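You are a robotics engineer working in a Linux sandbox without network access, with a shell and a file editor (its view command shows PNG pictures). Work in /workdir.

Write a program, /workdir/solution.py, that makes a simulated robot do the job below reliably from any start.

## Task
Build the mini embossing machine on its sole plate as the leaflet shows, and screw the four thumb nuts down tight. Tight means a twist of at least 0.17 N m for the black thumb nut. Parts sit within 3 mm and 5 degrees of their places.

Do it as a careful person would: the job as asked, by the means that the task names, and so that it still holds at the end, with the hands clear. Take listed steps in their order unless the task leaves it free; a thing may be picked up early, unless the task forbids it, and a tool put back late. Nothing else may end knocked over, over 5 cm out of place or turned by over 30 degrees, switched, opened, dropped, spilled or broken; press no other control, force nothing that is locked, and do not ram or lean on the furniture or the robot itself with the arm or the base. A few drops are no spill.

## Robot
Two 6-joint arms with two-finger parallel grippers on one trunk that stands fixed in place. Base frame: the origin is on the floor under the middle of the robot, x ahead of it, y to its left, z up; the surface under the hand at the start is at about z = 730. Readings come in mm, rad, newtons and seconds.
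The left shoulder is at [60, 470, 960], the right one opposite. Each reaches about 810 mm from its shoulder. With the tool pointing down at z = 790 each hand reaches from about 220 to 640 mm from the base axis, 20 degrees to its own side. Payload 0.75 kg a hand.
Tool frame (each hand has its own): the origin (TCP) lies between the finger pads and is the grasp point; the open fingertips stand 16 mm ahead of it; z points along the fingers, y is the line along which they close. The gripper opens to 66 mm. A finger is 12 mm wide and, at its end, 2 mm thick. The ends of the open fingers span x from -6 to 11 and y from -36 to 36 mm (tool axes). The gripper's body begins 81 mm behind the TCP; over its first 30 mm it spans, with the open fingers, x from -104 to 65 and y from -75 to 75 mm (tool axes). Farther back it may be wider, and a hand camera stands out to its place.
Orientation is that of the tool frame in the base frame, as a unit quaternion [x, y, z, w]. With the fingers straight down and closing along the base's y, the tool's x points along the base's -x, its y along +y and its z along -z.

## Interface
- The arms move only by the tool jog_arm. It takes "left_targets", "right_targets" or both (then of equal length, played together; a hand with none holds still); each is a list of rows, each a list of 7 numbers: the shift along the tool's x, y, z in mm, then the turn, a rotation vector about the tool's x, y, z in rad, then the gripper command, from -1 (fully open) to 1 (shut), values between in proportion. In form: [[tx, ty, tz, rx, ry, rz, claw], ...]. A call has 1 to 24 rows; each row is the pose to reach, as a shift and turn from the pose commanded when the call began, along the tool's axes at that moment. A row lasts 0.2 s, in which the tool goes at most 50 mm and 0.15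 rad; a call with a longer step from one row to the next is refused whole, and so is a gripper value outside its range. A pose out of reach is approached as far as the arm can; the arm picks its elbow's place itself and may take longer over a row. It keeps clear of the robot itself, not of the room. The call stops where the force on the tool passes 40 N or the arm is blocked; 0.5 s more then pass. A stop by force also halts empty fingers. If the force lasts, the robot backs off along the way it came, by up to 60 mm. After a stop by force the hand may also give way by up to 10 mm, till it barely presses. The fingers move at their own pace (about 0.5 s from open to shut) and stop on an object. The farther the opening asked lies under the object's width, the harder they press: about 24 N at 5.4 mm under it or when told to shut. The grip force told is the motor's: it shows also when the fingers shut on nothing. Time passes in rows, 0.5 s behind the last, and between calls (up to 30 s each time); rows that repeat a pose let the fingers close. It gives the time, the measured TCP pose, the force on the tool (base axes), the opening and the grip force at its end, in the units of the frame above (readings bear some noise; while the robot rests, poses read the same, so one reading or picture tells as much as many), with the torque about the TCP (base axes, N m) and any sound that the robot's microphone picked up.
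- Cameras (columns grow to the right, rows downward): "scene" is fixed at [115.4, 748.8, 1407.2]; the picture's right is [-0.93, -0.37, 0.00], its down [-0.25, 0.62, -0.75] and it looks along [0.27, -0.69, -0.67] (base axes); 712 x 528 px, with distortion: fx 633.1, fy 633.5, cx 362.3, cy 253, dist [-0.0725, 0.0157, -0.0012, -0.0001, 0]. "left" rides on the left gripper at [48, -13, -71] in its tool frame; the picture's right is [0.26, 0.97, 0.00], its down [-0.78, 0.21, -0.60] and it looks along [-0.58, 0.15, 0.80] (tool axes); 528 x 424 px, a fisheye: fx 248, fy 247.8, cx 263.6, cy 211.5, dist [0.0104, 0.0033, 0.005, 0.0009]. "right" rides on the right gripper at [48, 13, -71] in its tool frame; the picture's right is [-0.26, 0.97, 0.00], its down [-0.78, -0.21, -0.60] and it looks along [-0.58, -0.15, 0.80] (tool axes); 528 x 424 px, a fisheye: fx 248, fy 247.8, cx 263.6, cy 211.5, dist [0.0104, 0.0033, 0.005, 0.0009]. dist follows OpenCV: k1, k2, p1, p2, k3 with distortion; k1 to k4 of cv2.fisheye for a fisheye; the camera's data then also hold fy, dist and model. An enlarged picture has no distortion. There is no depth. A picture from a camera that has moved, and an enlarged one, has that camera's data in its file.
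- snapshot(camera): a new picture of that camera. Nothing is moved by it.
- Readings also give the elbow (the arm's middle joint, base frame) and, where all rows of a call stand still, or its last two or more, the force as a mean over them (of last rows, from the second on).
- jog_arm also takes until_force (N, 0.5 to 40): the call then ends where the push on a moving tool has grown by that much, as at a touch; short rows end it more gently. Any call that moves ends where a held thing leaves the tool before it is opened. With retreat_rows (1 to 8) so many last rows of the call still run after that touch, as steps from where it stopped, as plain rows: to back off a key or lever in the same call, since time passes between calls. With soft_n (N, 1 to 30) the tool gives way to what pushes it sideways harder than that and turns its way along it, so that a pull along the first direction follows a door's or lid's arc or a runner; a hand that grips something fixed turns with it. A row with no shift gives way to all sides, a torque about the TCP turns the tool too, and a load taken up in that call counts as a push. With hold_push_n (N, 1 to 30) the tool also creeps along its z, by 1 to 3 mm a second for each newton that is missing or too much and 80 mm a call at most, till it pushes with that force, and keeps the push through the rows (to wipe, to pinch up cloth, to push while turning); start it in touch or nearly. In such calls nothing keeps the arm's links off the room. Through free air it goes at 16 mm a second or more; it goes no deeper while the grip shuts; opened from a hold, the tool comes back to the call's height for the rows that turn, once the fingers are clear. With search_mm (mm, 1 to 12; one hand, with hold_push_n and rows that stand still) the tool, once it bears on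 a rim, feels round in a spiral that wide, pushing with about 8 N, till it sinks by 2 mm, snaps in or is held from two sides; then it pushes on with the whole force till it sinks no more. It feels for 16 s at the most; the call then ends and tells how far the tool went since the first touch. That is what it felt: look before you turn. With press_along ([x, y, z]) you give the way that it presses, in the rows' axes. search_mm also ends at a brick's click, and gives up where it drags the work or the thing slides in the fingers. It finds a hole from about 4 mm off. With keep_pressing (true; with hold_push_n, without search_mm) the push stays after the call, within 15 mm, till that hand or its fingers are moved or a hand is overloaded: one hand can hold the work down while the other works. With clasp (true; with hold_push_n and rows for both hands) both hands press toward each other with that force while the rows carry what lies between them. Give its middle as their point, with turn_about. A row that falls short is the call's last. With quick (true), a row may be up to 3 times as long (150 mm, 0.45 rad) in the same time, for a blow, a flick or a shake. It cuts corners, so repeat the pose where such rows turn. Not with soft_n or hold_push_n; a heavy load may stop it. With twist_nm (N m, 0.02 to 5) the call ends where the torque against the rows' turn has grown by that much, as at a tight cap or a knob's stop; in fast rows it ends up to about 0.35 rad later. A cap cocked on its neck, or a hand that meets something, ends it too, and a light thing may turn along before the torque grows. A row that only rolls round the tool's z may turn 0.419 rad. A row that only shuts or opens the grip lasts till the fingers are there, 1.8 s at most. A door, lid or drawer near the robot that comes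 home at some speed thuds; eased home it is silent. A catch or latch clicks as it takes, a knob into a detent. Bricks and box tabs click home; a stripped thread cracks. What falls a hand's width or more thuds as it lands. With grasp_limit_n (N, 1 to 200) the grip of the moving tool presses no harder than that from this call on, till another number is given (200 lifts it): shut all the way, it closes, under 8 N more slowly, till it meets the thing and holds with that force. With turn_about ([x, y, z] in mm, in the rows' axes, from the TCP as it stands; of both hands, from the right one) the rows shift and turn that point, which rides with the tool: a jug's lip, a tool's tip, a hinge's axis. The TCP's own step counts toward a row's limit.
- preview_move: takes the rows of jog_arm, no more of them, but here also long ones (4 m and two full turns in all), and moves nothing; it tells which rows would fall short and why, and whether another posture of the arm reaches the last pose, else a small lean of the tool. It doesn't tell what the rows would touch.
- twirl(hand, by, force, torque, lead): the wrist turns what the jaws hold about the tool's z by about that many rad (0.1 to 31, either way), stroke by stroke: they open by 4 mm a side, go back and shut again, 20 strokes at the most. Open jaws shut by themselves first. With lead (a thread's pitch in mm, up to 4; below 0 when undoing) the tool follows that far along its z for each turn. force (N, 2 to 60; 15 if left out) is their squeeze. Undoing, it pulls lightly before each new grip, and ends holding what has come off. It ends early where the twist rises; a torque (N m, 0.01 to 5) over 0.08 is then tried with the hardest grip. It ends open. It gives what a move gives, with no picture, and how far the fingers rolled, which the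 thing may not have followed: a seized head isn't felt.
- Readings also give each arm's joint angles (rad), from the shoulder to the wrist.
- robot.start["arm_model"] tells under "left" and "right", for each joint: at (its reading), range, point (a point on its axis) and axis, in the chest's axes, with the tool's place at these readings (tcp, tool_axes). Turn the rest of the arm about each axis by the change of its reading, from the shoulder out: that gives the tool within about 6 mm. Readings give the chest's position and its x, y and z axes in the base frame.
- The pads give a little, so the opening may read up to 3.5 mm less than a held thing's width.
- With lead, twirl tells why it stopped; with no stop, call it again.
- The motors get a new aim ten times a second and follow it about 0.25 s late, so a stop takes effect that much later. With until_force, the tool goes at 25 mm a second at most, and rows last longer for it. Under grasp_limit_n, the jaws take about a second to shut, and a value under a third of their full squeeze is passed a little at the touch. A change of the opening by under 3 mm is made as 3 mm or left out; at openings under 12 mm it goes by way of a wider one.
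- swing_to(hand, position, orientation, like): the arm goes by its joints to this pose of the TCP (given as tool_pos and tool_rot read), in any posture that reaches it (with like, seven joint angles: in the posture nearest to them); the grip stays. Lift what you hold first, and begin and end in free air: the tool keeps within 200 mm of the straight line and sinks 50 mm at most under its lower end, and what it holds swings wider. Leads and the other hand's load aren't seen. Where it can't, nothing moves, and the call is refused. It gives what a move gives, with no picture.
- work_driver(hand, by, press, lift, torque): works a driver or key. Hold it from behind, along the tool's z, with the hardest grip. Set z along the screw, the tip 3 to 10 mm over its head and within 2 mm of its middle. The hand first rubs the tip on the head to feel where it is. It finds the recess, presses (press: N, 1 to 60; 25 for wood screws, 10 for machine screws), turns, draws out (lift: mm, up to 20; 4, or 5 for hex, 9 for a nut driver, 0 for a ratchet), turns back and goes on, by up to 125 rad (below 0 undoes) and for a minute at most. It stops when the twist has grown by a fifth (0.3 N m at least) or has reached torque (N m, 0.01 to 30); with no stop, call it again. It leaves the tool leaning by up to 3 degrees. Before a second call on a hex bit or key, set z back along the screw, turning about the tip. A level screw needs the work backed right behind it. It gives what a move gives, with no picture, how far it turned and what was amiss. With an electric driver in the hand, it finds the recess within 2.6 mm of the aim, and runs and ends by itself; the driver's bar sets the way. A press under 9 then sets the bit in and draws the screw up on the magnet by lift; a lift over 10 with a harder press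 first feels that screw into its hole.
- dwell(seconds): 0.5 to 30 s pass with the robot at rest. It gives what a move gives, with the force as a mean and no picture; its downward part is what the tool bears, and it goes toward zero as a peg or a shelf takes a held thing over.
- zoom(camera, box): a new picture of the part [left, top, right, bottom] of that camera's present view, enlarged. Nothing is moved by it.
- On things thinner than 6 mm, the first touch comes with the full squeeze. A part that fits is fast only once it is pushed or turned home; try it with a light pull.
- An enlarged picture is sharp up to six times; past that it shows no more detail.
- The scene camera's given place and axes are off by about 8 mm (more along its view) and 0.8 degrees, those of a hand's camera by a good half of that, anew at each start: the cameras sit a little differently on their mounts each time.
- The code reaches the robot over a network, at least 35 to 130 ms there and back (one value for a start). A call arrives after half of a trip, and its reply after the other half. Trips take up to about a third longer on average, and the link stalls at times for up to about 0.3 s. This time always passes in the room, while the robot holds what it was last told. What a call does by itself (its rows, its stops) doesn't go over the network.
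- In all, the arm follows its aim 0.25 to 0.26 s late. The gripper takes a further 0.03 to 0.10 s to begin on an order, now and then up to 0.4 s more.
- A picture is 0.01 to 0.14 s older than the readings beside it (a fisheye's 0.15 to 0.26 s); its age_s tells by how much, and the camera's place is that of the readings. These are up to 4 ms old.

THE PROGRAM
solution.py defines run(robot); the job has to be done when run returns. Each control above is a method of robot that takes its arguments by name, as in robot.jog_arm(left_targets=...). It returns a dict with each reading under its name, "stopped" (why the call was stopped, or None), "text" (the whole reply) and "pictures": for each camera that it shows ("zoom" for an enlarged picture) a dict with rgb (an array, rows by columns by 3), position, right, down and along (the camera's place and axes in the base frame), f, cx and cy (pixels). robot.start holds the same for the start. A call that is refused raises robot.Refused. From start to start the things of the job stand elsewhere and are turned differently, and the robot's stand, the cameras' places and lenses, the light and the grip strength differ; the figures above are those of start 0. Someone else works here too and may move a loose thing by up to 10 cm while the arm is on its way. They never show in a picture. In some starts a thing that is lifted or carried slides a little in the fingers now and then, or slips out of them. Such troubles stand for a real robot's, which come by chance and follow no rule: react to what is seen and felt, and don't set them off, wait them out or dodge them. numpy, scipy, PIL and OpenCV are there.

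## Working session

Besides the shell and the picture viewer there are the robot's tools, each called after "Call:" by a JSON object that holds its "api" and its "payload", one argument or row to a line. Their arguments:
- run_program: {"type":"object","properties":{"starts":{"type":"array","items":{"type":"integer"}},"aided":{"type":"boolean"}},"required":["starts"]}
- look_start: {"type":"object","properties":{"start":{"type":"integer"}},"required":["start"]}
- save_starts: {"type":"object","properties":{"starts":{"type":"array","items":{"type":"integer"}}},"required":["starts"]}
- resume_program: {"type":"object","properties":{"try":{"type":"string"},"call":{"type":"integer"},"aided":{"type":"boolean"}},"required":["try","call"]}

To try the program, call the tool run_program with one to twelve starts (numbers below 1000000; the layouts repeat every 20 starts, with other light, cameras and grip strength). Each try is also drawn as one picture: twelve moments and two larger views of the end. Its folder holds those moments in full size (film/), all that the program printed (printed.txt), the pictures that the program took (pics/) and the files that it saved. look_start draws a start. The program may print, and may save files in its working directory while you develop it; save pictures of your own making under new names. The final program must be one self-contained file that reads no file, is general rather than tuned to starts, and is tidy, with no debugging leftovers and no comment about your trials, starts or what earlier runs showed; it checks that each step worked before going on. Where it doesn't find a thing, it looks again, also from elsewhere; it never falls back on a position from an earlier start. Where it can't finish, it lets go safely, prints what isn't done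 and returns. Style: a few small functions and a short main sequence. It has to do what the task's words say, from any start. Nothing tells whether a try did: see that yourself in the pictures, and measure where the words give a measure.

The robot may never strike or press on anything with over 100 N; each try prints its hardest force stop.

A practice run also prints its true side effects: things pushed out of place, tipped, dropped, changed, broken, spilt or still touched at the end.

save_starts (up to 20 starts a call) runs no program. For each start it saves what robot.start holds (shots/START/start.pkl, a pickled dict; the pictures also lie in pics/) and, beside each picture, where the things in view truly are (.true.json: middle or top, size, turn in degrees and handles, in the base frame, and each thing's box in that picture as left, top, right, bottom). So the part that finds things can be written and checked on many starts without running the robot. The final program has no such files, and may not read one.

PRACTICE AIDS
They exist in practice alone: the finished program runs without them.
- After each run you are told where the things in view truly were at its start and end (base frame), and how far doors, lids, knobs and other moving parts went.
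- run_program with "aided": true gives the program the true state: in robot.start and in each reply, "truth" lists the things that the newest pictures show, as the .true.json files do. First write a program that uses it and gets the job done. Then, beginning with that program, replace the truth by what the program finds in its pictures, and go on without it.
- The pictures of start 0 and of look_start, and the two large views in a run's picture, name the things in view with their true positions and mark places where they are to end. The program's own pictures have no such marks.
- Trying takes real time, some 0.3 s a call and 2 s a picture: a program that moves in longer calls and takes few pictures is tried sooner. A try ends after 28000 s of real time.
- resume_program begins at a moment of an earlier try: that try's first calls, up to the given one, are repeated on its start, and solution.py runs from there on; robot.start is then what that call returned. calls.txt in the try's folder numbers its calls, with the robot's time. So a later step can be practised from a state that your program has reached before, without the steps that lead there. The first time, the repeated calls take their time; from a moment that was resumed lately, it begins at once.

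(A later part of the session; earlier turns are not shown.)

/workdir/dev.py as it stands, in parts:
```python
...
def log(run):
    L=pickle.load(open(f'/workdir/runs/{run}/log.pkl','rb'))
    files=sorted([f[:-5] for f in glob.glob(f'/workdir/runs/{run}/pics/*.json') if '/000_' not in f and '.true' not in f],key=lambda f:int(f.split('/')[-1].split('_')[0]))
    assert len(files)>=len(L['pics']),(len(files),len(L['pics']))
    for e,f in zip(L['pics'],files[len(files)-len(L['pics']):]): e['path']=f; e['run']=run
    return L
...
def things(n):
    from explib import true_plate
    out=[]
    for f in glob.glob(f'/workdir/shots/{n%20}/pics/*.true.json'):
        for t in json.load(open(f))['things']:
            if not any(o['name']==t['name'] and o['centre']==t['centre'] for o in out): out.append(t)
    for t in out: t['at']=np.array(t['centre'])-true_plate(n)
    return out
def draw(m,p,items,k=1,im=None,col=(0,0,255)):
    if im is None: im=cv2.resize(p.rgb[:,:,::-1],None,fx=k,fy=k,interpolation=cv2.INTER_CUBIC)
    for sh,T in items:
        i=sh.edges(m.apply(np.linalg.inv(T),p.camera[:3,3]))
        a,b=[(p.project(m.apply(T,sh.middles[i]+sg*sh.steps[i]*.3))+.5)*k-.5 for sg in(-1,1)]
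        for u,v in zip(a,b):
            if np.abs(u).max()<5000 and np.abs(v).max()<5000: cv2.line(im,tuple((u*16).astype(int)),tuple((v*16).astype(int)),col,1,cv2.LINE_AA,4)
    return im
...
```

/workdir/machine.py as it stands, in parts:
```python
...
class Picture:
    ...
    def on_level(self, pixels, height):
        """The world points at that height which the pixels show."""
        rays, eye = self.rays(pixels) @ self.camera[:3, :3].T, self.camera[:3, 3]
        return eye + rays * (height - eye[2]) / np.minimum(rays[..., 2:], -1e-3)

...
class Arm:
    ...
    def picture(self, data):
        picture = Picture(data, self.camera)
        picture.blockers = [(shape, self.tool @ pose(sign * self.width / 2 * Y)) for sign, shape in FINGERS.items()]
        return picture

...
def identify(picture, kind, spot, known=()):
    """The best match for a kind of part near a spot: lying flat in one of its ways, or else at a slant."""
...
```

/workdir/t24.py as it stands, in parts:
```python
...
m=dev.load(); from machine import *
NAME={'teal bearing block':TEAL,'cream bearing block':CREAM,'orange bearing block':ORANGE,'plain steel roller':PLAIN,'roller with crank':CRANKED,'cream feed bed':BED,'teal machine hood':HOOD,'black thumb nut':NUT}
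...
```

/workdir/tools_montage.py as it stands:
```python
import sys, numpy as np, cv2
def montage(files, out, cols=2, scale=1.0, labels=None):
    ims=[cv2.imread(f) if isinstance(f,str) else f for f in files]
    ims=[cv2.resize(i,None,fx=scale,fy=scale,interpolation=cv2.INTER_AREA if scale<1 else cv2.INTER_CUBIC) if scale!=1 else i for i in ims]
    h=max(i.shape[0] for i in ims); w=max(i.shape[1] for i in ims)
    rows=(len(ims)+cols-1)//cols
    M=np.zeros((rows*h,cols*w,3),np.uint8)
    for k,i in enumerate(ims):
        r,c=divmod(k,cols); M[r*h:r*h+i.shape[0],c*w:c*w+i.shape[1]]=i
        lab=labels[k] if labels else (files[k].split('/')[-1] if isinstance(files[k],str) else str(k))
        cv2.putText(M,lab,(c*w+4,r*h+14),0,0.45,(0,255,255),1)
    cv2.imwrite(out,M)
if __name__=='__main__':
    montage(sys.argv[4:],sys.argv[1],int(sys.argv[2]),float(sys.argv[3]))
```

Call:
{"api": "run_program", "payload": {
  "starts": [0,1,2,3,4,5,6,7,8,9]
}}

```text
start 0: the program crashed; ended at 163 s after 189 calls; force stops 0; side effects: none; picture: runs/018_start0/film.png
truly, at the start (base frame, mm): teal bearing block middle [291.0, 74.0, 757.0], turned -5.0 degrees; teal bearing block middle [495.0, -109.0, 757.0], turned 16.0 degrees; cream bearing block middle [515.0, 108.0, 768.0], turned -50.0 degrees; cream bearing block middle [379.0, 214.0, 768.0], turned 155.0 degrees; orange bearing block middle [530.0, 201.0, 759.0], turned -26.0 degrees; orange bearing block middle [409.0, 311.0, 759.0], turned -7.0 degrees; plain steel roller middle [506.0, -245.0, 769.0], turned -90.0 degrees; roller with crank middle [435.0, -261.0, 780.0], turned -90.0 degrees; cream feed bed middle [537.0, 308.0, 762.0], turned -135.0 degrees; cream feed bed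 middle [372.0, 404.0, 754.0], turned 86.0 degrees; teal machine hood middle [315.0, -170.0, 768.0], turned -90.0 degrees; black thumb nut middle [342.0, -401.0, 740.0], turned 149.0 degrees; black thumb nut middle [410.0, -397.0, 740.0], turned 100.0 degrees; black thumb nut middle [394.0, -214.0, 757.0], turned -91.0 degrees; black thumb nut middle [338.0, -349.0, 757.0], turned 78.0 degrees; sole plate middle [415.0, 5.0, 802.0], turned -90.0 degrees
truly, at the end (base frame, mm): teal bearing block middle [291.0, 74.0, 757.0], turned -5.0 degrees; teal bearing block middle [495.0, -109.0, 757.0], turned 16.0 degrees; cream bearing block middle [515.0, 108.0, 768.0], turned -50.0 degrees; cream bearing block middle [379.0, 214.0, 768.0], turned 155.0 degrees; orange bearing block middle [530.0, 201.0, 759.0], turned -26.0 degrees; orange bearing block middle [409.0, 311.0, 759.0], turned -7.0 degrees; plain steel roller middle [506.0, -245.0, 769.0], turned -90.0 degrees; roller with crank middle [435.0, -261.0, 780.0], turned -90.0 degrees; cream feed bed middle [537.0, 308.0, 762.0], turned -135.0 degrees; cream feed bed middle [372.0, 404.0, 754.0], turned 86.0 degrees; teal machine hood middle [315.0, -170.0, 768.0], turned -90.0 degrees; black thumb nut middle [342.0, -401.0, 740.0], turned 149.0 degrees; black thumb nut middle [410.0, -397.0, 740.0], turned 100.0 degrees; black thumb nut middle [394.0, -214.0, 757.0], turned -91.0 degrees; black thumb nut middle [338.0, -349.0, 757.0], turned 78.0 degrees; yellow t-shirt middle [585.0, 516.0, 758.0], its own corners (two of the hem, then the upper outer ends) [[648.0, 498.0, 732.0], [619.0, 585.0, 732.0], [589.0, 612.0, 731.0], [629.0, 434.0, 731.0]], the middle of its top edge [485.0, 537.0, 732.0], 21% lying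 open
missing [np.int64(0), np.int64(0), np.int64(0), np.int64(-4), np.int64(-1), np.int64(0), 1, np.int64(1)] t 153
real 453 cpu 85
Traceback (most recent call last):
  File "solution.py", line 8, in run
    for k in KINDS: b.find(k,np.array([0,-300 if k in(NUT,PLAIN,CRANKED,HOOD,TEAL) else 300]))
                    ~~~~~~^^^^^^^^^^^^^^^^^^^^^^^^^^^^^^^^^^^^^^^^^^^^^^^^^^^^^^^^^^^^^^^^^^^^
  File "/workdir/machine.py", line 932, in find
    self.scan(spot, [kind], unlike=True)
    ~~~~~~~~~^^^^^^^^^^^^^^^^^^^^^^^^^^^
  File "/workdir/machine.py", line 911, in scan
    arm = self.use(self.arms[spot[1] < 0])
                   ~~~~~~~~~^^^^^^^^^^^^^
TypeError: tuple indices must be integers or slices, not numpy.bool

start 1: the program crashed; ended at 177 s after 229 calls; force stops 0; side effects: none; picture: runs/018_start1/film.png
truly, at the start (base frame, mm): teal bearing block middle [364.0, 160.0, 757.0], turned 112.0 degrees; teal bearing block middle [627.0, 9.0, 757.0], turned 166.0 degrees; cream bearing block middle [590.0, 85.0, 768.0], turned 96.0 degrees; cream bearing block middle [492.0, 221.0, 768.0], turned -51.0 degrees; orange bearing block middle [516.0, 375.0, 756.0], turned -1.0 degrees; orange bearing block middle [418.0, 283.0, 759.0], turned 89.0 degrees; plain steel roller middle [606.0, -245.0, 769.0], turned -90.0 degrees; roller with crank middle [535.0, -261.0, 780.0], turned -90.0 degrees; cream feed bed middle [631.0, 280.0, 762.0], turned 7.0 degrees; cream feed bed middle [407.0, 397.0, 753.0], turned -3.0 degrees; teal machine hood middle [415.0, -170.0, 768.0], turned -90.0 degrees; black thumb nut middle [495.0, -315.0, 757.0], turned -13.0 degrees; black thumb nut middle [541.0, -382.0, 742.0], turned 155.0 degrees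; black thumb nut middle [490.0, -360.0, 757.0], turned 96.0 degrees; black thumb nut middle [439.0, -412.0, 740.0], turned 173.0 degrees; embossing machine board middle [490.0, 5.0, 764.0], turned -90.0 degrees
truly, at the end (base frame, mm): teal bearing block middle [364.0, 160.0, 757.0], turned 112.0 degrees; teal bearing block middle [627.0, 9.0, 757.0], turned 166.0 degrees; cream bearing block middle [590.0, 85.0, 768.0], turned 96.0 degrees; cream bearing block middle [492.0, 221.0, 768.0], turned -51.0 degrees; orange bearing block middle [516.0, 375.0, 756.0], turned -1.0 degrees; orange bearing block middle [418.0, 283.0, 759.0], turned 89.0 degrees; plain steel roller middle [606.0, -245.0, 769.0], turned -90.0 degrees; roller with crank middle [535.0, -261.0, 780.0], turned -90.0 degrees; cream feed bed middle [631.0, 280.0, 762.0], turned 7.0 degrees; cream feed bed middle [407.0, 397.0, 753.0], turned -3.0 degrees; teal machine hood middle [415.0, -170.0, 768.0], turned -90.0 degrees; black thumb nut middle [495.0, -315.0, 757.0], turned -13.0 degrees; black thumb nut middle [541.0, -382.0, 742.0], turned 155.0 degrees; black thumb nut middle [490.0, -360.0, 757.0], turned 96.0 degrees; black thumb nut middle [439.0, -412.0, 740.0], turned 173.0 degrees; yellow t-shirt middle [685.0, 516.0, 758.0], its own corners (two of the hem, then the upper outer ends) [[748.0, 498.0, 732.0], [719.0, 585.0, 732.0], [689.0, 612.0, 731.0], [729.0, 434.0, 731.0]], the middle of its top edge [585.0, 537.0, 732.0], 21% lying open
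missing [np.int64(0), np.int64(0), np.int64(0), np.int64(-2), np.int64(-4), np.int64(0), 1, np.int64(1)] t 166
real 494 cpu 94
Traceback (most recent call last):
  File "solution.py", line 8, in run
    for k in KINDS: b.find(k,np.array([0,-300 if k in(NUT,PLAIN,CRANKED,HOOD,TEAL) else 300]))
                    ~~~~~~^^^^^^^^^^^^^^^^^^^^^^^^^^^^^^^^^^^^^^^^^^^^^^^^^^^^^^^^^^^^^^^^^^^^
  File "/workdir/machine.py", line 932, in find
    self.scan(spot, [kind], unlike=True)
    ~~~~~~~~~^^^^^^^^^^^^^^^^^^^^^^^^^^^
  File "/workdir/machine.py", line 911, in scan
    arm = self.use(self.arms[spot[1] < 0])
                   ~~~~~~~~~^^^^^^^^^^^^^
TypeError: tuple indices must be integers or slices, not numpy.bool

start 2: the program crashed; ended at 197 s after 209 calls; force stops 0; side effects: none; picture: runs/018_start2/film.png
truly, at the start (base frame, mm): teal bearing block middle [388.0, 131.0, 757.0], turned -18.0 degrees; teal bearing block middle [560.0, -80.0, 757.0], turned -91.0 degrees; cream bearing block middle [639.0, 50.0, 768.0], turned -167.0 degrees; cream bearing block middle [399.0, 308.0, 768.0], turned 61.0 degrees; orange bearing block middle [605.0, 365.0, 759.0], turned 96.0 degrees; orange bearing block middle [678.0, 248.0, 737.0], turned -1.0 degrees; plain steel roller middle [606.0, -245.0, 769.0], turned -90.0 degrees; roller with crank middle [535.0, -261.0, 780.0], turned -90.0 degrees; cream feed bed middle [526.0, 285.0, 762.0], turned -87.0 degrees; cream feed bed middle [499.0, 373.0, 762.0], turned 16.0 degrees; teal machine hood middle [415.0, -170.0, 768.0], turned -90.0 degrees; black thumb nut middle [615.0, -333.0, 757.0], turned 158.0 degrees; black thumb nut middle [498.0, -341.0, 757.0], turned 176.0 degrees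; black thumb nut middle [471.0, -385.0, 740.0], turned 115.0 degrees; black thumb nut middle [550.0, -364.0, 757.0], turned -74.0 degrees; embossing machine board middle [490.0, 5.0, 764.0], turned -90.0 degrees
truly, at the end (base frame, mm): teal bearing block middle [388.0, 131.0, 757.0], turned -18.0 degrees; teal bearing block middle [560.0, -80.0, 757.0], turned -91.0 degrees; cream bearing block middle [639.0, 50.0, 768.0], turned -167.0 degrees; cream bearing block middle [399.0, 308.0, 768.0], turned 61.0 degrees; orange bearing block middle [605.0, 365.0, 759.0], turned 96.0 degrees; orange bearing block middle [678.0, 248.0, 737.0], turned -1.0 degrees; plain steel roller middle [606.0, -245.0, 769.0], turned -90.0 degrees; roller with crank middle [535.0, -261.0, 780.0], turned -90.0 degrees; cream feed bed middle [526.0, 285.0, 762.0], turned -87.0 degrees; cream feed bed middle [499.0, 373.0, 762.0], turned 16.0 degrees; teal machine hood middle [415.0, -170.0, 768.0], turned -90.0 degrees; black thumb nut middle [615.0, -333.0, 757.0], turned 158.0 degrees; black thumb nut middle [498.0, -341.0, 757.0], turned 176.0 degrees; black thumb nut middle [471.0, -385.0, 740.0], turned 115.0 degrees; yellow t-shirt middle [685.0, 516.0, 758.0], its own corners (two of the hem, then the upper outer ends) [[748.0, 498.0, 732.0], [719.0, 585.0, 732.0], [689.0, 612.0, 731.0], [729.0, 434.0, 731.0]], the middle of its top edge [585.0, 537.0, 732.0], 21% lying open; sole plate middle [515.0, 5.0, 802.0], turned -90.0 degrees
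missing [np.int64(0), np.int64(0), np.int64(0), np.int64(-2), np.int64(-6), np.int64(0), 1, np.int64(2)] t 183
real 497 cpu 91
Traceback (most recent call last):
  File "solution.py", line 8, in run
    for k in KINDS: b.find(k,np.array([0,-300 if k in(NUT,PLAIN,CRANKED,HOOD,TEAL) else 300]))
                    ~~~~~~^^^^^^^^^^^^^^^^^^^^^^^^^^^^^^^^^^^^^^^^^^^^^^^^^^^^^^^^^^^^^^^^^^^^
  File "/workdir/machine.py", line 932, in find
    self.scan(spot, [kind], unlike=True)
    ~~~~~~~~~^^^^^^^^^^^^^^^^^^^^^^^^^^^
  File "/workdir/machine.py", line 911, in scan
    arm = self.use(self.arms[spot[1] < 0])
                   ~~~~~~~~~^^^^^^^^^^^^^
TypeError: tuple indices must be integers or slices, not numpy.bool

start 3: the program crashed; ended at 173 s after 214 calls; force stops 0; side effects: none; picture: runs/018_start3/film.png
truly, at the start (base frame, mm): teal bearing block middle [298.0, -103.0, 757.0], turned 12.0 degrees; teal bearing block middle [493.0, -188.0, 757.0], turned 78.0 degrees; cream bearing block middle [558.0, 74.0, 768.0], turned 106.0 degrees; cream bearing block middle [337.0, 239.0, 768.0], turned -98.0 degrees; orange bearing block middle [467.0, 273.0, 759.0], turned 160.0 degrees; orange bearing block middle [380.0, 145.0, 759.0], turned -90.0 degrees; plain steel roller middle [556.0, -295.0, 769.0], turned -90.0 degrees; roller with crank middle [485.0, -311.0, 780.0], turned -90.0 degrees; cream feed bed middle [465.0, 143.0, 762.0], turned -174.0 degrees; cream feed bed middle [389.0, 375.0, 745.0], turned 22.0 degrees; teal machine hood middle [365.0, -220.0, 768.0], turned -90.0 degrees; black thumb nut middle [378.0, -444.0, 740.0], turned 76.0 degrees; black thumb nut middle [382.0, -398.0, 757.0], turned -151.0 degrees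; black thumb nut middle [327.0, -479.0, 740.0], turned -41.0 degrees; black thumb nut middle [347.0, -350.0, 757.0], turned -153.0 degrees; sole plate middle [465.0, -45.0, 802.0], turned -90.0 degrees
truly, at the end (base frame, mm): teal bearing block middle [298.0, -103.0, 757.0], turned 12.0 degrees; teal bearing block middle [493.0, -188.0, 757.0], turned 78.0 degrees; cream bearing block middle [558.0, 74.0, 768.0], turned 106.0 degrees; cream bearing block middle [337.0, 239.0, 768.0], turned -98.0 degrees; orange bearing block middle [467.0, 273.0, 759.0], turned 160.0 degrees; orange bearing block middle [380.0, 145.0, 759.0], turned -90.0 degrees; plain steel roller middle [556.0, -295.0, 769.0], turned -90.0 degrees; roller with crank middle [485.0, -311.0, 780.0], turned -90.0 degrees; cream feed bed middle [465.0, 143.0, 762.0], turned -174.0 degrees; cream feed bed middle [389.0, 375.0, 745.0], turned 22.0 degrees; teal machine hood middle [365.0, -220.0, 768.0], turned -90.0 degrees; black thumb nut middle [378.0, -444.0, 740.0], turned 76.0 degrees; black thumb nut middle [382.0, -398.0, 757.0], turned -151.0 degrees; black thumb nut middle [327.0, -479.0, 740.0], turned -41.0 degrees; black thumb nut middle [347.0, -350.0, 757.0], turned -153.0 degrees; yellow t-shirt middle [635.0, 466.0, 758.0], its own corners (two of the hem, then the upper outer ends) [[698.0, 448.0, 732.0], [669.0, 535.0, 732.0], [639.0, 562.0, 731.0], [679.0, 384.0, 731.0]], the middle of its top edge [535.0, 487.0, 732.0], 21% lying open
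missing [np.int64(0), np.int64(0), np.int64(0), np.int64(-4), np.int64(-3), np.int64(0), np.int64(1), np.int64(0)] t 165
real 496 cpu 95
Traceback (most recent call last):
  File "solution.py", line 8, in run
    for k in KINDS: b.find(k,np.array([0,-300 if k in(NUT,PLAIN,CRANKED,HOOD,TEAL) else 300]))
                    ~~~~~~^^^^^^^^^^^^^^^^^^^^^^^^^^^^^^^^^^^^^^^^^^^^^^^^^^^^^^^^^^^^^^^^^^^^
  File "/workdir/machine.py", line 932, in find
    self.scan(spot, [kind], unlike=True)
    ~~~~~~~~~^^^^^^^^^^^^^^^^^^^^^^^^^^^
  File "/workdir/machine.py", line 911, in scan
    arm = self.use(self.arms[spot[1] < 0])
                   ~~~~~~~~~^^^^^^^^^^^^^
TypeError: tuple indices must be integers or slices, not numpy.bool

start 4: the program crashed; ended at 183 s after 213 calls; force stops 0; side effects: none; picture: runs/018_start4/film.png
truly, at the start (base frame, mm): teal bearing block middle [384.0, -71.0, 757.0], turned 147.0 degrees; teal bearing block middle [604.0, -196.0, 757.0], turned 43.0 degrees; cream bearing block middle [585.0, 40.0, 768.0], turned -90.0 degrees; cream bearing block middle [386.0, 213.0, 768.0], turned 26.0 degrees; orange bearing block middle [397.0, 121.0, 759.0], turned -51.0 degrees; orange bearing block middle [484.0, 303.0, 752.0], turned 21.0 degrees; plain steel roller middle [606.0, -345.0, 769.0], turned -90.0 degrees; roller with crank middle [535.0, -361.0, 780.0], turned -90.0 degrees; cream feed bed middle [588.0, 270.0, 762.0], turned -173.0 degrees; cream feed bed middle [464.0, 204.0, 762.0], turned -79.0 degrees; teal machine hood middle [415.0, -270.0, 768.0], turned -90.0 degrees; black thumb nut middle [577.0, -544.0, 740.0], turned 134.0 degrees; black thumb nut middle [457.0, -403.0, 757.0], turned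 107.0 degrees; black thumb nut middle [378.0, -442.0, 757.0], turned -170.0 degrees; black thumb nut middle [463.0, -502.0, 740.0], turned -50.0 degrees; embossing machine board middle [490.0, -95.0, 764.0], turned -90.0 degrees
truly, at the end (base frame, mm): teal bearing block middle [384.0, -71.0, 757.0], turned 147.0 degrees; teal bearing block middle [604.0, -196.0, 757.0], turned 43.0 degrees; cream bearing block middle [585.0, 40.0, 768.0], turned -90.0 degrees; cream bearing block middle [386.0, 213.0, 768.0], turned 26.0 degrees; orange bearing block middle [397.0, 121.0, 759.0], turned -51.0 degrees; orange bearing block middle [484.0, 303.0, 752.0], turned 21.0 degrees; plain steel roller middle [606.0, -345.0, 769.0], turned -90.0 degrees; roller with crank middle [535.0, -361.0, 780.0], turned -90.0 degrees; cream feed bed middle [588.0, 270.0, 762.0], turned -173.0 degrees; cream feed bed middle [464.0, 204.0, 762.0], turned -79.0 degrees; teal machine hood middle [415.0, -270.0, 768.0], turned -90.0 degrees; black thumb nut middle [577.0, -544.0, 740.0], turned 134.0 degrees; black thumb nut middle [457.0, -403.0, 757.0], turned 107.0 degrees; black thumb nut middle [378.0, -442.0, 757.0], turned -170.0 degrees; black thumb nut middle [463.0, -502.0, 740.0], turned -50.0 degrees; yellow t-shirt middle [685.0, 416.0, 758.0], its own corners (two of the hem, then the upper outer ends) [[748.0, 398.0, 732.0], [719.0, 485.0, 732.0], [689.0, 512.0, 731.0], [729.0, 334.0, 731.0]], the middle of its top edge [585.0, 437.0, 732.0], 21% lying open
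missing [np.int64(-1), np.int64(0), np.int64(0), np.int64(-5), np.int64(-3), np.int64(0), 1, np.int64(2)] t 170
real 492 cpu 94
Traceback (most recent call last):
  File "solution.py", line 8, in run
    for k in KINDS: b.find(k,np.array([0,-300 if k in(NUT,PLAIN,CRANKED,HOOD,TEAL) else 300]))
                    ~~~~~~^^^^^^^^^^^^^^^^^^^^^^^^^^^^^^^^^^^^^^^^^^^^^^^^^^^^^^^^^^^^^^^^^^^^
  File "/workdir/machine.py", line 932, in find
    self.scan(spot, [kind], unlike=True)
    ~~~~~~~~~^^^^^^^^^^^^^^^^^^^^^^^^^^^
  File "/workdir/machine.py", line 911, in scan
    arm = self.use(self.arms[spot[1] < 0])
                   ~~~~~~~~~^^^^^^^^^^^^^
TypeError: tuple indices must be integers or slices, not numpy.bool

start 5: the program crashed; ended at 187 s after 202 calls; force stops 0; side effects: none; picture: runs/018_start5/film.png
truly, at the start (base frame, mm): teal bearing block middle [319.0, 152.0, 757.0], turned -131.0 degrees; teal bearing block middle [630.0, -267.0, 737.0], turned 179.0 degrees; cream bearing block middle [548.0, 101.0, 768.0], turned -100.0 degrees; cream bearing block middle [367.0, 403.0, 751.0], turned 120.0 degrees; orange bearing block middle [326.0, 291.0, 759.0], turned 150.0 degrees; orange bearing block middle [435.0, 368.0, 759.0], turned -7.0 degrees; plain steel roller middle [556.0, -245.0, 769.0], turned -90.0 degrees; roller with crank middle [485.0, -261.0, 780.0], turned -90.0 degrees; cream feed bed middle [503.0, 359.0, 762.0], turned -104.0 degrees; cream feed bed middle [433.0, 271.0, 762.0], turned 147.0 degrees; teal machine hood middle [365.0, -170.0, 768.0], turned -90.0 degrees; black thumb nut middle [432.0, -423.0, 740.0], turned 52.0 degrees; black thumb nut middle [310.0, -401.0, 740.0], turned 104.0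 degrees; black thumb nut middle [563.0, -329.0, 757.0], turned -54.0 degrees; black thumb nut middle [436.0, -318.0, 757.0], turned -156.0 degrees; sole plate middle [465.0, 5.0, 802.0], turned -90.0 degrees
truly, at the end (base frame, mm): teal bearing block middle [319.0, 152.0, 757.0], turned -131.0 degrees; teal bearing block middle [630.0, -267.0, 737.0], turned 179.0 degrees; cream bearing block middle [548.0, 101.0, 768.0], turned -100.0 degrees; cream bearing block middle [367.0, 403.0, 751.0], turned 120.0 degrees; orange bearing block middle [326.0, 291.0, 759.0], turned 150.0 degrees; orange bearing block middle [435.0, 368.0, 759.0], turned -7.0 degrees; plain steel roller middle [556.0, -245.0, 769.0], turned -90.0 degrees; roller with crank middle [485.0, -261.0, 780.0], turned -90.0 degrees; cream feed bed middle [503.0, 359.0, 762.0], turned -104.0 degrees; cream feed bed middle [433.0, 271.0, 762.0], turned 147.0 degrees; teal machine hood middle [365.0, -170.0, 768.0], turned -90.0 degrees; black thumb nut middle [432.0, -423.0, 740.0], turned 52.0 degrees; black thumb nut middle [310.0, -401.0, 740.0], turned 104.0 degrees; black thumb nut middle [563.0, -329.0, 757.0], turned -54.0 degrees; black thumb nut middle [436.0, -318.0, 757.0], turned -156.0 degrees; yellow t-shirt middle [635.0, 516.0, 758.0], its own corners (two of the hem, then the upper outer ends) [[698.0, 498.0, 732.0], [669.0, 585.0, 732.0], [639.0, 612.0, 731.0], [679.0, 434.0, 731.0]], the middle of its top edge [535.0, 537.0, 732.0], 21% lying open
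missing [np.int64(0), np.int64(0), np.int64(0), np.int64(-4), np.int64(-2), np.int64(0), np.int64(1), np.int64(0)] t 177
real 491 cpu 91
Traceback (most recent call last):
  File "solution.py", line 8, in run
    for k in KINDS: b.find(k,np.array([0,-300 if k in(NUT,PLAIN,CRANKED,HOOD,TEAL) else 300]))
                    ~~~~~~^^^^^^^^^^^^^^^^^^^^^^^^^^^^^^^^^^^^^^^^^^^^^^^^^^^^^^^^^^^^^^^^^^^^
  File "/workdir/machine.py", line 932, in find
    self.scan(spot, [kind], unlike=True)
    ~~~~~~~~~^^^^^^^^^^^^^^^^^^^^^^^^^^^
  File "/workdir/machine.py", line 911, in scan
    arm = self.use(self.arms[spot[1] < 0])
                   ~~~~~~~~~^^^^^^^^^^^^^
TypeError: tuple indices must be integers or slices, not numpy.bool

start 6: the program crashed; ended at 171 s after 216 calls; force stops 0; side effects: none; picture: runs/018_start6/film.png
truly, at the start (base frame, mm): teal bearing block middle [344.0, 58.0, 757.0], turned -54.0 degrees; teal bearing block middle [624.0, -298.0, 740.0], turned 167.0 degrees; cream bearing block middle [591.0, 134.0, 768.0], turned -11.0 degrees; cream bearing block middle [332.0, 234.0, 768.0], turned 106.0 degrees; orange bearing block middle [452.0, 254.0, 759.0], turned 178.0 degrees; orange bearing block middle [380.0, 195.0, 759.0], turned -90.0 degrees; plain steel roller middle [556.0, -245.0, 769.0], turned -90.0 degrees; roller with crank middle [485.0, -261.0, 780.0], turned -90.0 degrees; cream feed bed middle [467.0, 405.0, 749.0], turned -165.0 degrees; cream feed bed middle [328.0, 393.0, 757.0], turned 110.0 degrees; teal machine hood middle [365.0, -170.0, 768.0], turned -90.0 degrees; black thumb nut middle [322.0, -396.0, 740.0], turned -170.0 degrees; black thumb nut middle [539.0, -357.0, 757.0], turned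 -170.0 degrees; black thumb nut middle [401.0, -412.0, 740.0], turned -91.0 degrees; black thumb nut middle [344.0, -293.0, 757.0], turned 135.0 degrees; sole plate middle [465.0, 5.0, 802.0], turned -90.0 degrees
truly, at the end (base frame, mm): teal bearing block middle [344.0, 58.0, 757.0], turned -54.0 degrees; teal bearing block middle [624.0, -298.0, 740.0], turned 167.0 degrees; cream bearing block middle [591.0, 134.0, 768.0], turned -11.0 degrees; cream bearing block middle [332.0, 234.0, 768.0], turned 106.0 degrees; orange bearing block middle [452.0, 254.0, 759.0], turned 178.0 degrees; orange bearing block middle [380.0, 195.0, 759.0], turned -90.0 degrees; plain steel roller middle [556.0, -245.0, 769.0], turned -90.0 degrees; roller with crank middle [485.0, -261.0, 780.0], turned -90.0 degrees; cream feed bed middle [467.0, 405.0, 749.0], turned -165.0 degrees; cream feed bed middle [328.0, 393.0, 757.0], turned 110.0 degrees; teal machine hood middle [365.0, -170.0, 768.0], turned -90.0 degrees; black thumb nut middle [322.0, -396.0, 740.0], turned -170.0 degrees; black thumb nut middle [539.0, -357.0, 757.0], turned -170.0 degrees; black thumb nut middle [401.0, -412.0, 740.0], turned -91.0 degrees; black thumb nut middle [344.0, -293.0, 757.0], turned 135.0 degrees; yellow t-shirt middle [635.0, 516.0, 758.0], its own corners (two of the hem, then the upper outer ends) [[698.0, 498.0, 732.0], [669.0, 585.0, 732.0], [639.0, 612.0, 731.0], [679.0, 434.0, 731.0]], the middle of its top edge [535.0, 537.0, 732.0], 21% lying open
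missing [np.int64(0), np.int64(0), np.int64(0), np.int64(-3), np.int64(-2), np.int64(0), 1, np.int64(2)] t 163
real 490 cpu 97
Traceback (most recent call last):
  File "solution.py", line 8, in run
    for k in KINDS: b.find(k,np.array([0,-300 if k in(NUT,PLAIN,CRANKED,HOOD,TEAL) else 300]))
                    ~~~~~~^^^^^^^^^^^^^^^^^^^^^^^^^^^^^^^^^^^^^^^^^^^^^^^^^^^^^^^^^^^^^^^^^^^^
  File "/workdir/machine.py", line 932, in find
    self.scan(spot, [kind], unlike=True)
    ~~~~~~~~~^^^^^^^^^^^^^^^^^^^^^^^^^^^
  File "/workdir/machine.py", line 911, in scan
    arm = self.use(self.arms[spot[1] < 0])
                   ~~~~~~~~~^^^^^^^^^^^^^
TypeError: tuple indices must be integers or slices, not numpy.bool

start 7: the program crashed; ended at 182 s after 215 calls; force stops 0; side effects: none; picture: runs/018_start7/film.png
truly, at the start (base frame, mm): teal bearing block middle [364.0, 159.0, 757.0], turned 19.0 degrees; teal bearing block middle [676.0, -296.0, 737.0], turned 15.0 degrees; cream bearing block middle [543.0, 139.0, 768.0], turned 145.0 degrees; cream bearing block middle [574.0, 249.0, 768.0], turned -117.0 degrees; orange bearing block middle [641.0, 307.0, 759.0], turned -167.0 degrees; orange bearing block middle [469.0, 361.0, 759.0], turned 30.0 degrees; plain steel roller middle [606.0, -245.0, 769.0], turned -90.0 degrees; roller with crank middle [535.0, -261.0, 780.0], turned -90.0 degrees; cream feed bed middle [563.0, 351.0, 762.0], turned 55.0 degrees; cream feed bed middle [387.0, 339.0, 762.0], turned 173.0 degrees; teal machine hood middle [415.0, -170.0, 768.0], turned -90.0 degrees; black thumb nut middle [479.0, -401.0, 740.0], turned -158.0 degrees; black thumb nut middle [606.0, -352.0, 757.0], turned -139.0 degrees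; black thumb nut middle [422.0, -292.0, 757.0], turned 87.0 degrees; black thumb nut middle [422.0, -401.0, 740.0], turned 21.0 degrees; embossing machine board middle [490.0, 5.0, 764.0], turned -90.0 degrees
truly, at the end (base frame, mm): teal bearing block middle [364.0, 159.0, 757.0], turned 19.0 degrees; teal bearing block middle [676.0, -296.0, 737.0], turned 15.0 degrees; cream bearing block middle [543.0, 139.0, 768.0], turned 145.0 degrees; cream bearing block middle [574.0, 249.0, 768.0], turned -117.0 degrees; orange bearing block middle [641.0, 307.0, 759.0], turned -167.0 degrees; orange bearing block middle [469.0, 361.0, 759.0], turned 30.0 degrees; plain steel roller middle [606.0, -245.0, 769.0], turned -90.0 degrees; roller with crank middle [535.0, -261.0, 780.0], turned -90.0 degrees; cream feed bed middle [563.0, 351.0, 762.0], turned 55.0 degrees; cream feed bed middle [387.0, 339.0, 762.0], turned 173.0 degrees; teal machine hood middle [415.0, -170.0, 768.0], turned -90.0 degrees; black thumb nut middle [479.0, -401.0, 740.0], turned -158.0 degrees; black thumb nut middle [606.0, -352.0, 757.0], turned -139.0 degrees; black thumb nut middle [422.0, -292.0, 757.0], turned 87.0 degrees; black thumb nut middle [422.0, -401.0, 740.0], turned 21.0 degrees; yellow t-shirt middle [685.0, 516.0, 758.0], its own corners (two of the hem, then the upper outer ends) [[748.0, 498.0, 732.0], [719.0, 585.0, 732.0], [689.0, 612.0, 731.0], [729.0, 434.0, 731.0]], the middle of its top edge [585.0, 537.0, 732.0], 21% lying open
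missing [np.int64(0), np.int64(0), np.int64(0), np.int64(-3), np.int64(-3), np.int64(0), 1, np.int64(1)] t 170
real 499 cpu 95
Traceback (most recent call last):
  File "solution.py", line 8, in run
    for k in KINDS: b.find(k,np.array([0,-300 if k in(NUT,PLAIN,CRANKED,HOOD,TEAL) else 300]))
                    ~~~~~~^^^^^^^^^^^^^^^^^^^^^^^^^^^^^^^^^^^^^^^^^^^^^^^^^^^^^^^^^^^^^^^^^^^^
  File "/workdir/machine.py", line 932, in find
    self.scan(spot, [kind], unlike=True)
    ~~~~~~~~~^^^^^^^^^^^^^^^^^^^^^^^^^^^
  File "/workdir/machine.py", line 911, in scan
    arm = self.use(self.arms[spot[1] < 0])
                   ~~~~~~~~~^^^^^^^^^^^^^
TypeError: tuple indices must be integers or slices, not numpy.bool

start 8: the program crashed; ended at 171 s after 202 calls; force stops 0; side effects: none; picture: runs/018_start8/film.png
truly, at the start (base frame, mm): teal bearing block middle [269.0, 23.0, 757.0], turned -9.0 degrees; teal bearing block middle [477.0, -209.0, 757.0], turned 83.0 degrees; cream bearing block middle [523.0, -9.0, 768.0], turned -21.0 degrees; cream bearing block middle [323.0, 124.0, 768.0], turned 85.0 degrees; orange bearing block middle [485.0, 95.0, 759.0], turned -90.0 degrees; orange bearing block middle [533.0, 233.0, 759.0], turned 162.0 degrees; plain steel roller middle [506.0, -345.0, 769.0], turned -90.0 degrees; roller with crank middle [435.0, -361.0, 780.0], turned -90.0 degrees; cream feed bed middle [454.0, 210.0, 762.0], turned -70.0 degrees; cream feed bed middle [338.0, 304.0, 754.0], turned 109.0 degrees; teal machine hood middle [315.0, -270.0, 768.0], turned -90.0 degrees; black thumb nut middle [388.0, -308.0, 757.0], turned 111.0 degrees; black thumb nut middle [311.0, -423.0, 757.0], turned -87.0 degrees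; black thumb nut middle [344.0, -485.0, 740.0], turned -73.0 degrees; black thumb nut middle [400.0, -490.0, 740.0], turned 121.0 degrees; sole plate middle [415.0, -95.0, 802.0], turned -90.0 degrees
truly, at the end (base frame, mm): teal bearing block middle [269.0, 23.0, 757.0], turned -9.0 degrees; teal bearing block middle [477.0, -209.0, 757.0], turned 83.0 degrees; cream bearing block middle [523.0, -9.0, 768.0], turned -21.0 degrees; cream bearing block middle [323.0, 124.0, 768.0], turned 85.0 degrees; orange bearing block middle [485.0, 95.0, 759.0], turned -90.0 degrees; orange bearing block middle [533.0, 233.0, 759.0], turned 162.0 degrees; plain steel roller middle [506.0, -345.0, 769.0], turned -90.0 degrees; roller with crank middle [435.0, -361.0, 780.0], turned -90.0 degrees; cream feed bed middle [454.0, 210.0, 762.0], turned -70.0 degrees; cream feed bed middle [338.0, 304.0, 754.0], turned 109.0 degrees; teal machine hood middle [315.0, -270.0, 768.0], turned -90.0 degrees; black thumb nut middle [388.0, -308.0, 757.0], turned 111.0 degrees; black thumb nut middle [311.0, -423.0, 757.0], turned -87.0 degrees; black thumb nut middle [344.0, -485.0, 740.0], turned -73.0 degrees; black thumb nut middle [400.0, -490.0, 740.0], turned 121.0 degrees; yellow t-shirt middle [585.0, 416.0, 758.0], its own corners (two of the hem, then the upper outer ends) [[648.0, 398.0, 732.0], [619.0, 485.0, 732.0], [589.0, 512.0, 731.0], [629.0, 334.0, 731.0]], the middle of its top edge [485.0, 437.0, 732.0], 21% lying open
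missing [np.int64(0), np.int64(0), np.int64(0), np.int64(-3), np.int64(-1), np.int64(0), 1, np.int64(0)] t 161
real 466 cpu 87
Traceback (most recent call last):
  File "solution.py", line 8, in run
    for k in KINDS: b.find(k,np.array([0,-300 if k in(NUT,PLAIN,CRANKED,HOOD,TEAL) else 300]))
                    ~~~~~~^^^^^^^^^^^^^^^^^^^^^^^^^^^^^^^^^^^^^^^^^^^^^^^^^^^^^^^^^^^^^^^^^^^^
  File "/workdir/machine.py", line 932, in find
    self.scan(spot, [kind], unlike=True)
    ~~~~~~~~~^^^^^^^^^^^^^^^^^^^^^^^^^^^
  File "/workdir/machine.py", line 911, in scan
    arm = self.use(self.arms[spot[1] < 0])
                   ~~~~~~~~~^^^^^^^^^^^^^
TypeError: tuple indices must be integers or slices, not numpy.bool

start 9: the program crashed; ended at 187 s after 219 calls; force stops 0; side effects: none; picture: runs/018_start9/film.png
truly, at the start (base frame, mm): teal bearing block middle [347.0, 39.0, 757.0], turned 7.0 degrees; teal bearing block middle [585.0, -130.0, 757.0], turned -90.0 degrees; cream bearing block middle [540.0, 115.0, 768.0], turned 41.0 degrees; cream bearing block middle [492.0, 246.0, 768.0], turned -142.0 degrees; orange bearing block middle [467.0, 390.0, 754.0], turned -161.0 degrees; orange bearing block middle [532.0, 346.0, 759.0], turned -79.0 degrees; plain steel roller middle [606.0, -245.0, 769.0], turned -90.0 degrees; roller with crank middle [535.0, -261.0, 780.0], turned -90.0 degrees; cream feed bed middle [641.0, 338.0, 762.0], turned 34.0 degrees; cream feed bed middle [398.0, 330.0, 762.0], turned -31.0 degrees; teal machine hood middle [415.0, -170.0, 768.0], turned -90.0 degrees; black thumb nut middle [477.0, -267.0, 757.0], turned 130.0 degrees; black thumb nut middle [509.0, -385.0, 740.0], turned -131.0 degrees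; black thumb nut middle [596.0, -328.0, 757.0], turned 34.0 degrees; black thumb nut middle [458.0, -452.0, 742.0], turned -28.0 degrees; embossing machine board middle [490.0, 5.0, 764.0], turned -90.0 degrees
truly, at the end (base frame, mm): teal bearing block middle [347.0, 39.0, 757.0], turned 7.0 degrees; teal bearing block middle [585.0, -130.0, 757.0], turned -90.0 degrees; cream bearing block middle [540.0, 115.0, 768.0], turned 41.0 degrees; cream bearing block middle [492.0, 246.0, 768.0], turned -142.0 degrees; orange bearing block middle [467.0, 390.0, 754.0], turned -161.0 degrees; orange bearing block middle [532.0, 346.0, 759.0], turned -79.0 degrees; plain steel roller middle [606.0, -245.0, 769.0], turned -90.0 degrees; roller with crank middle [535.0, -261.0, 780.0], turned -90.0 degrees; cream feed bed middle [641.0, 338.0, 762.0], turned 34.0 degrees; cream feed bed middle [398.0, 330.0, 762.0], turned -31.0 degrees; teal machine hood middle [415.0, -170.0, 768.0], turned -90.0 degrees; black thumb nut middle [477.0, -267.0, 757.0], turned 130.0 degrees; black thumb nut middle [509.0, -385.0, 740.0], turned -131.0 degrees; black thumb nut middle [596.0, -328.0, 757.0], turned 34.0 degrees; black thumb nut middle [458.0, -452.0, 742.0], turned -28.0 degrees; yellow t-shirt middle [685.0, 516.0, 758.0], its own corners (two of the hem, then the upper outer ends) [[748.0, 498.0, 732.0], [719.0, 585.0, 732.0], [689.0, 612.0, 731.0], [729.0, 434.0, 731.0]], the middle of its top edge [585.0, 537.0, 732.0], 21% lying open
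missing [np.int64(0), np.int64(1), np.int64(0), np.int64(-5), np.int64(-1), np.int64(0), np.int64(1), np.int64(1)] t 173
real 491 cpu 93
Traceback (most recent call last):
  File "solution.py", line 8, in run
    for k in KINDS: b.find(k,np.array([0,-300 if k in(NUT,PLAIN,CRANKED,HOOD,TEAL) else 300]))
                    ~~~~~~^^^^^^^^^^^^^^^^^^^^^^^^^^^^^^^^^^^^^^^^^^^^^^^^^^^^^^^^^^^^^^^^^^^^
  File "/workdir/machine.py", line 932, in find
    self.scan(spot, [kind], unlike=True)
    ~~~~~~~~~^^^^^^^^^^^^^^^^^^^^^^^^^^^
  File "/workdir/machine.py", line 911, in scan
    arm = self.use(self.arms[spot[1] < 0])
                   ~~~~~~~~~^^^^^^^^^^^^^
TypeError: tuple indices must be integers or slices, not numpy.bool
```

```bash
cd /workdir && export OPENBLAS_NUM_THREADS=1 && sed -i 's/self.arms\[spot\[1\] < 0\]/self.arms[int(spot[1] < 0)]/' src/g_bench.py
cat > t34.py <<'E'
from t24 import *
from tools_montage import montage
ims=[];lab=[]
for n in (0,4):
    L=dev.log(f'018_start{n}'); tr=[t for t in dev.things(n) if t['name'] in NAME]
    for e in L['pics'][::2]:
        if 'zoom' not in e['file']: continue
        p=dev.picture(m,e); spot=p.on_level(np.array([264.,264]),15)
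        if any(norm((t['at']-spot)[:2])<25 and NAME[t['name']] in (BED,CREAM) for t in tr): continue
        for k in (BED,CREAM):
            r=identify(p,k,spot)
            if r.share>.66: ims.append(dev.draw(m,p,[(k.shape,r.place)])); lab.append(f'{k.name[:5]} {r.share:.2f} {r.evidence:.0f}')
print(len(ims)); montage(ims[:20],'tmp/m.png',5,.6,lab)
E
python3 t34.py
```

```text
33
```

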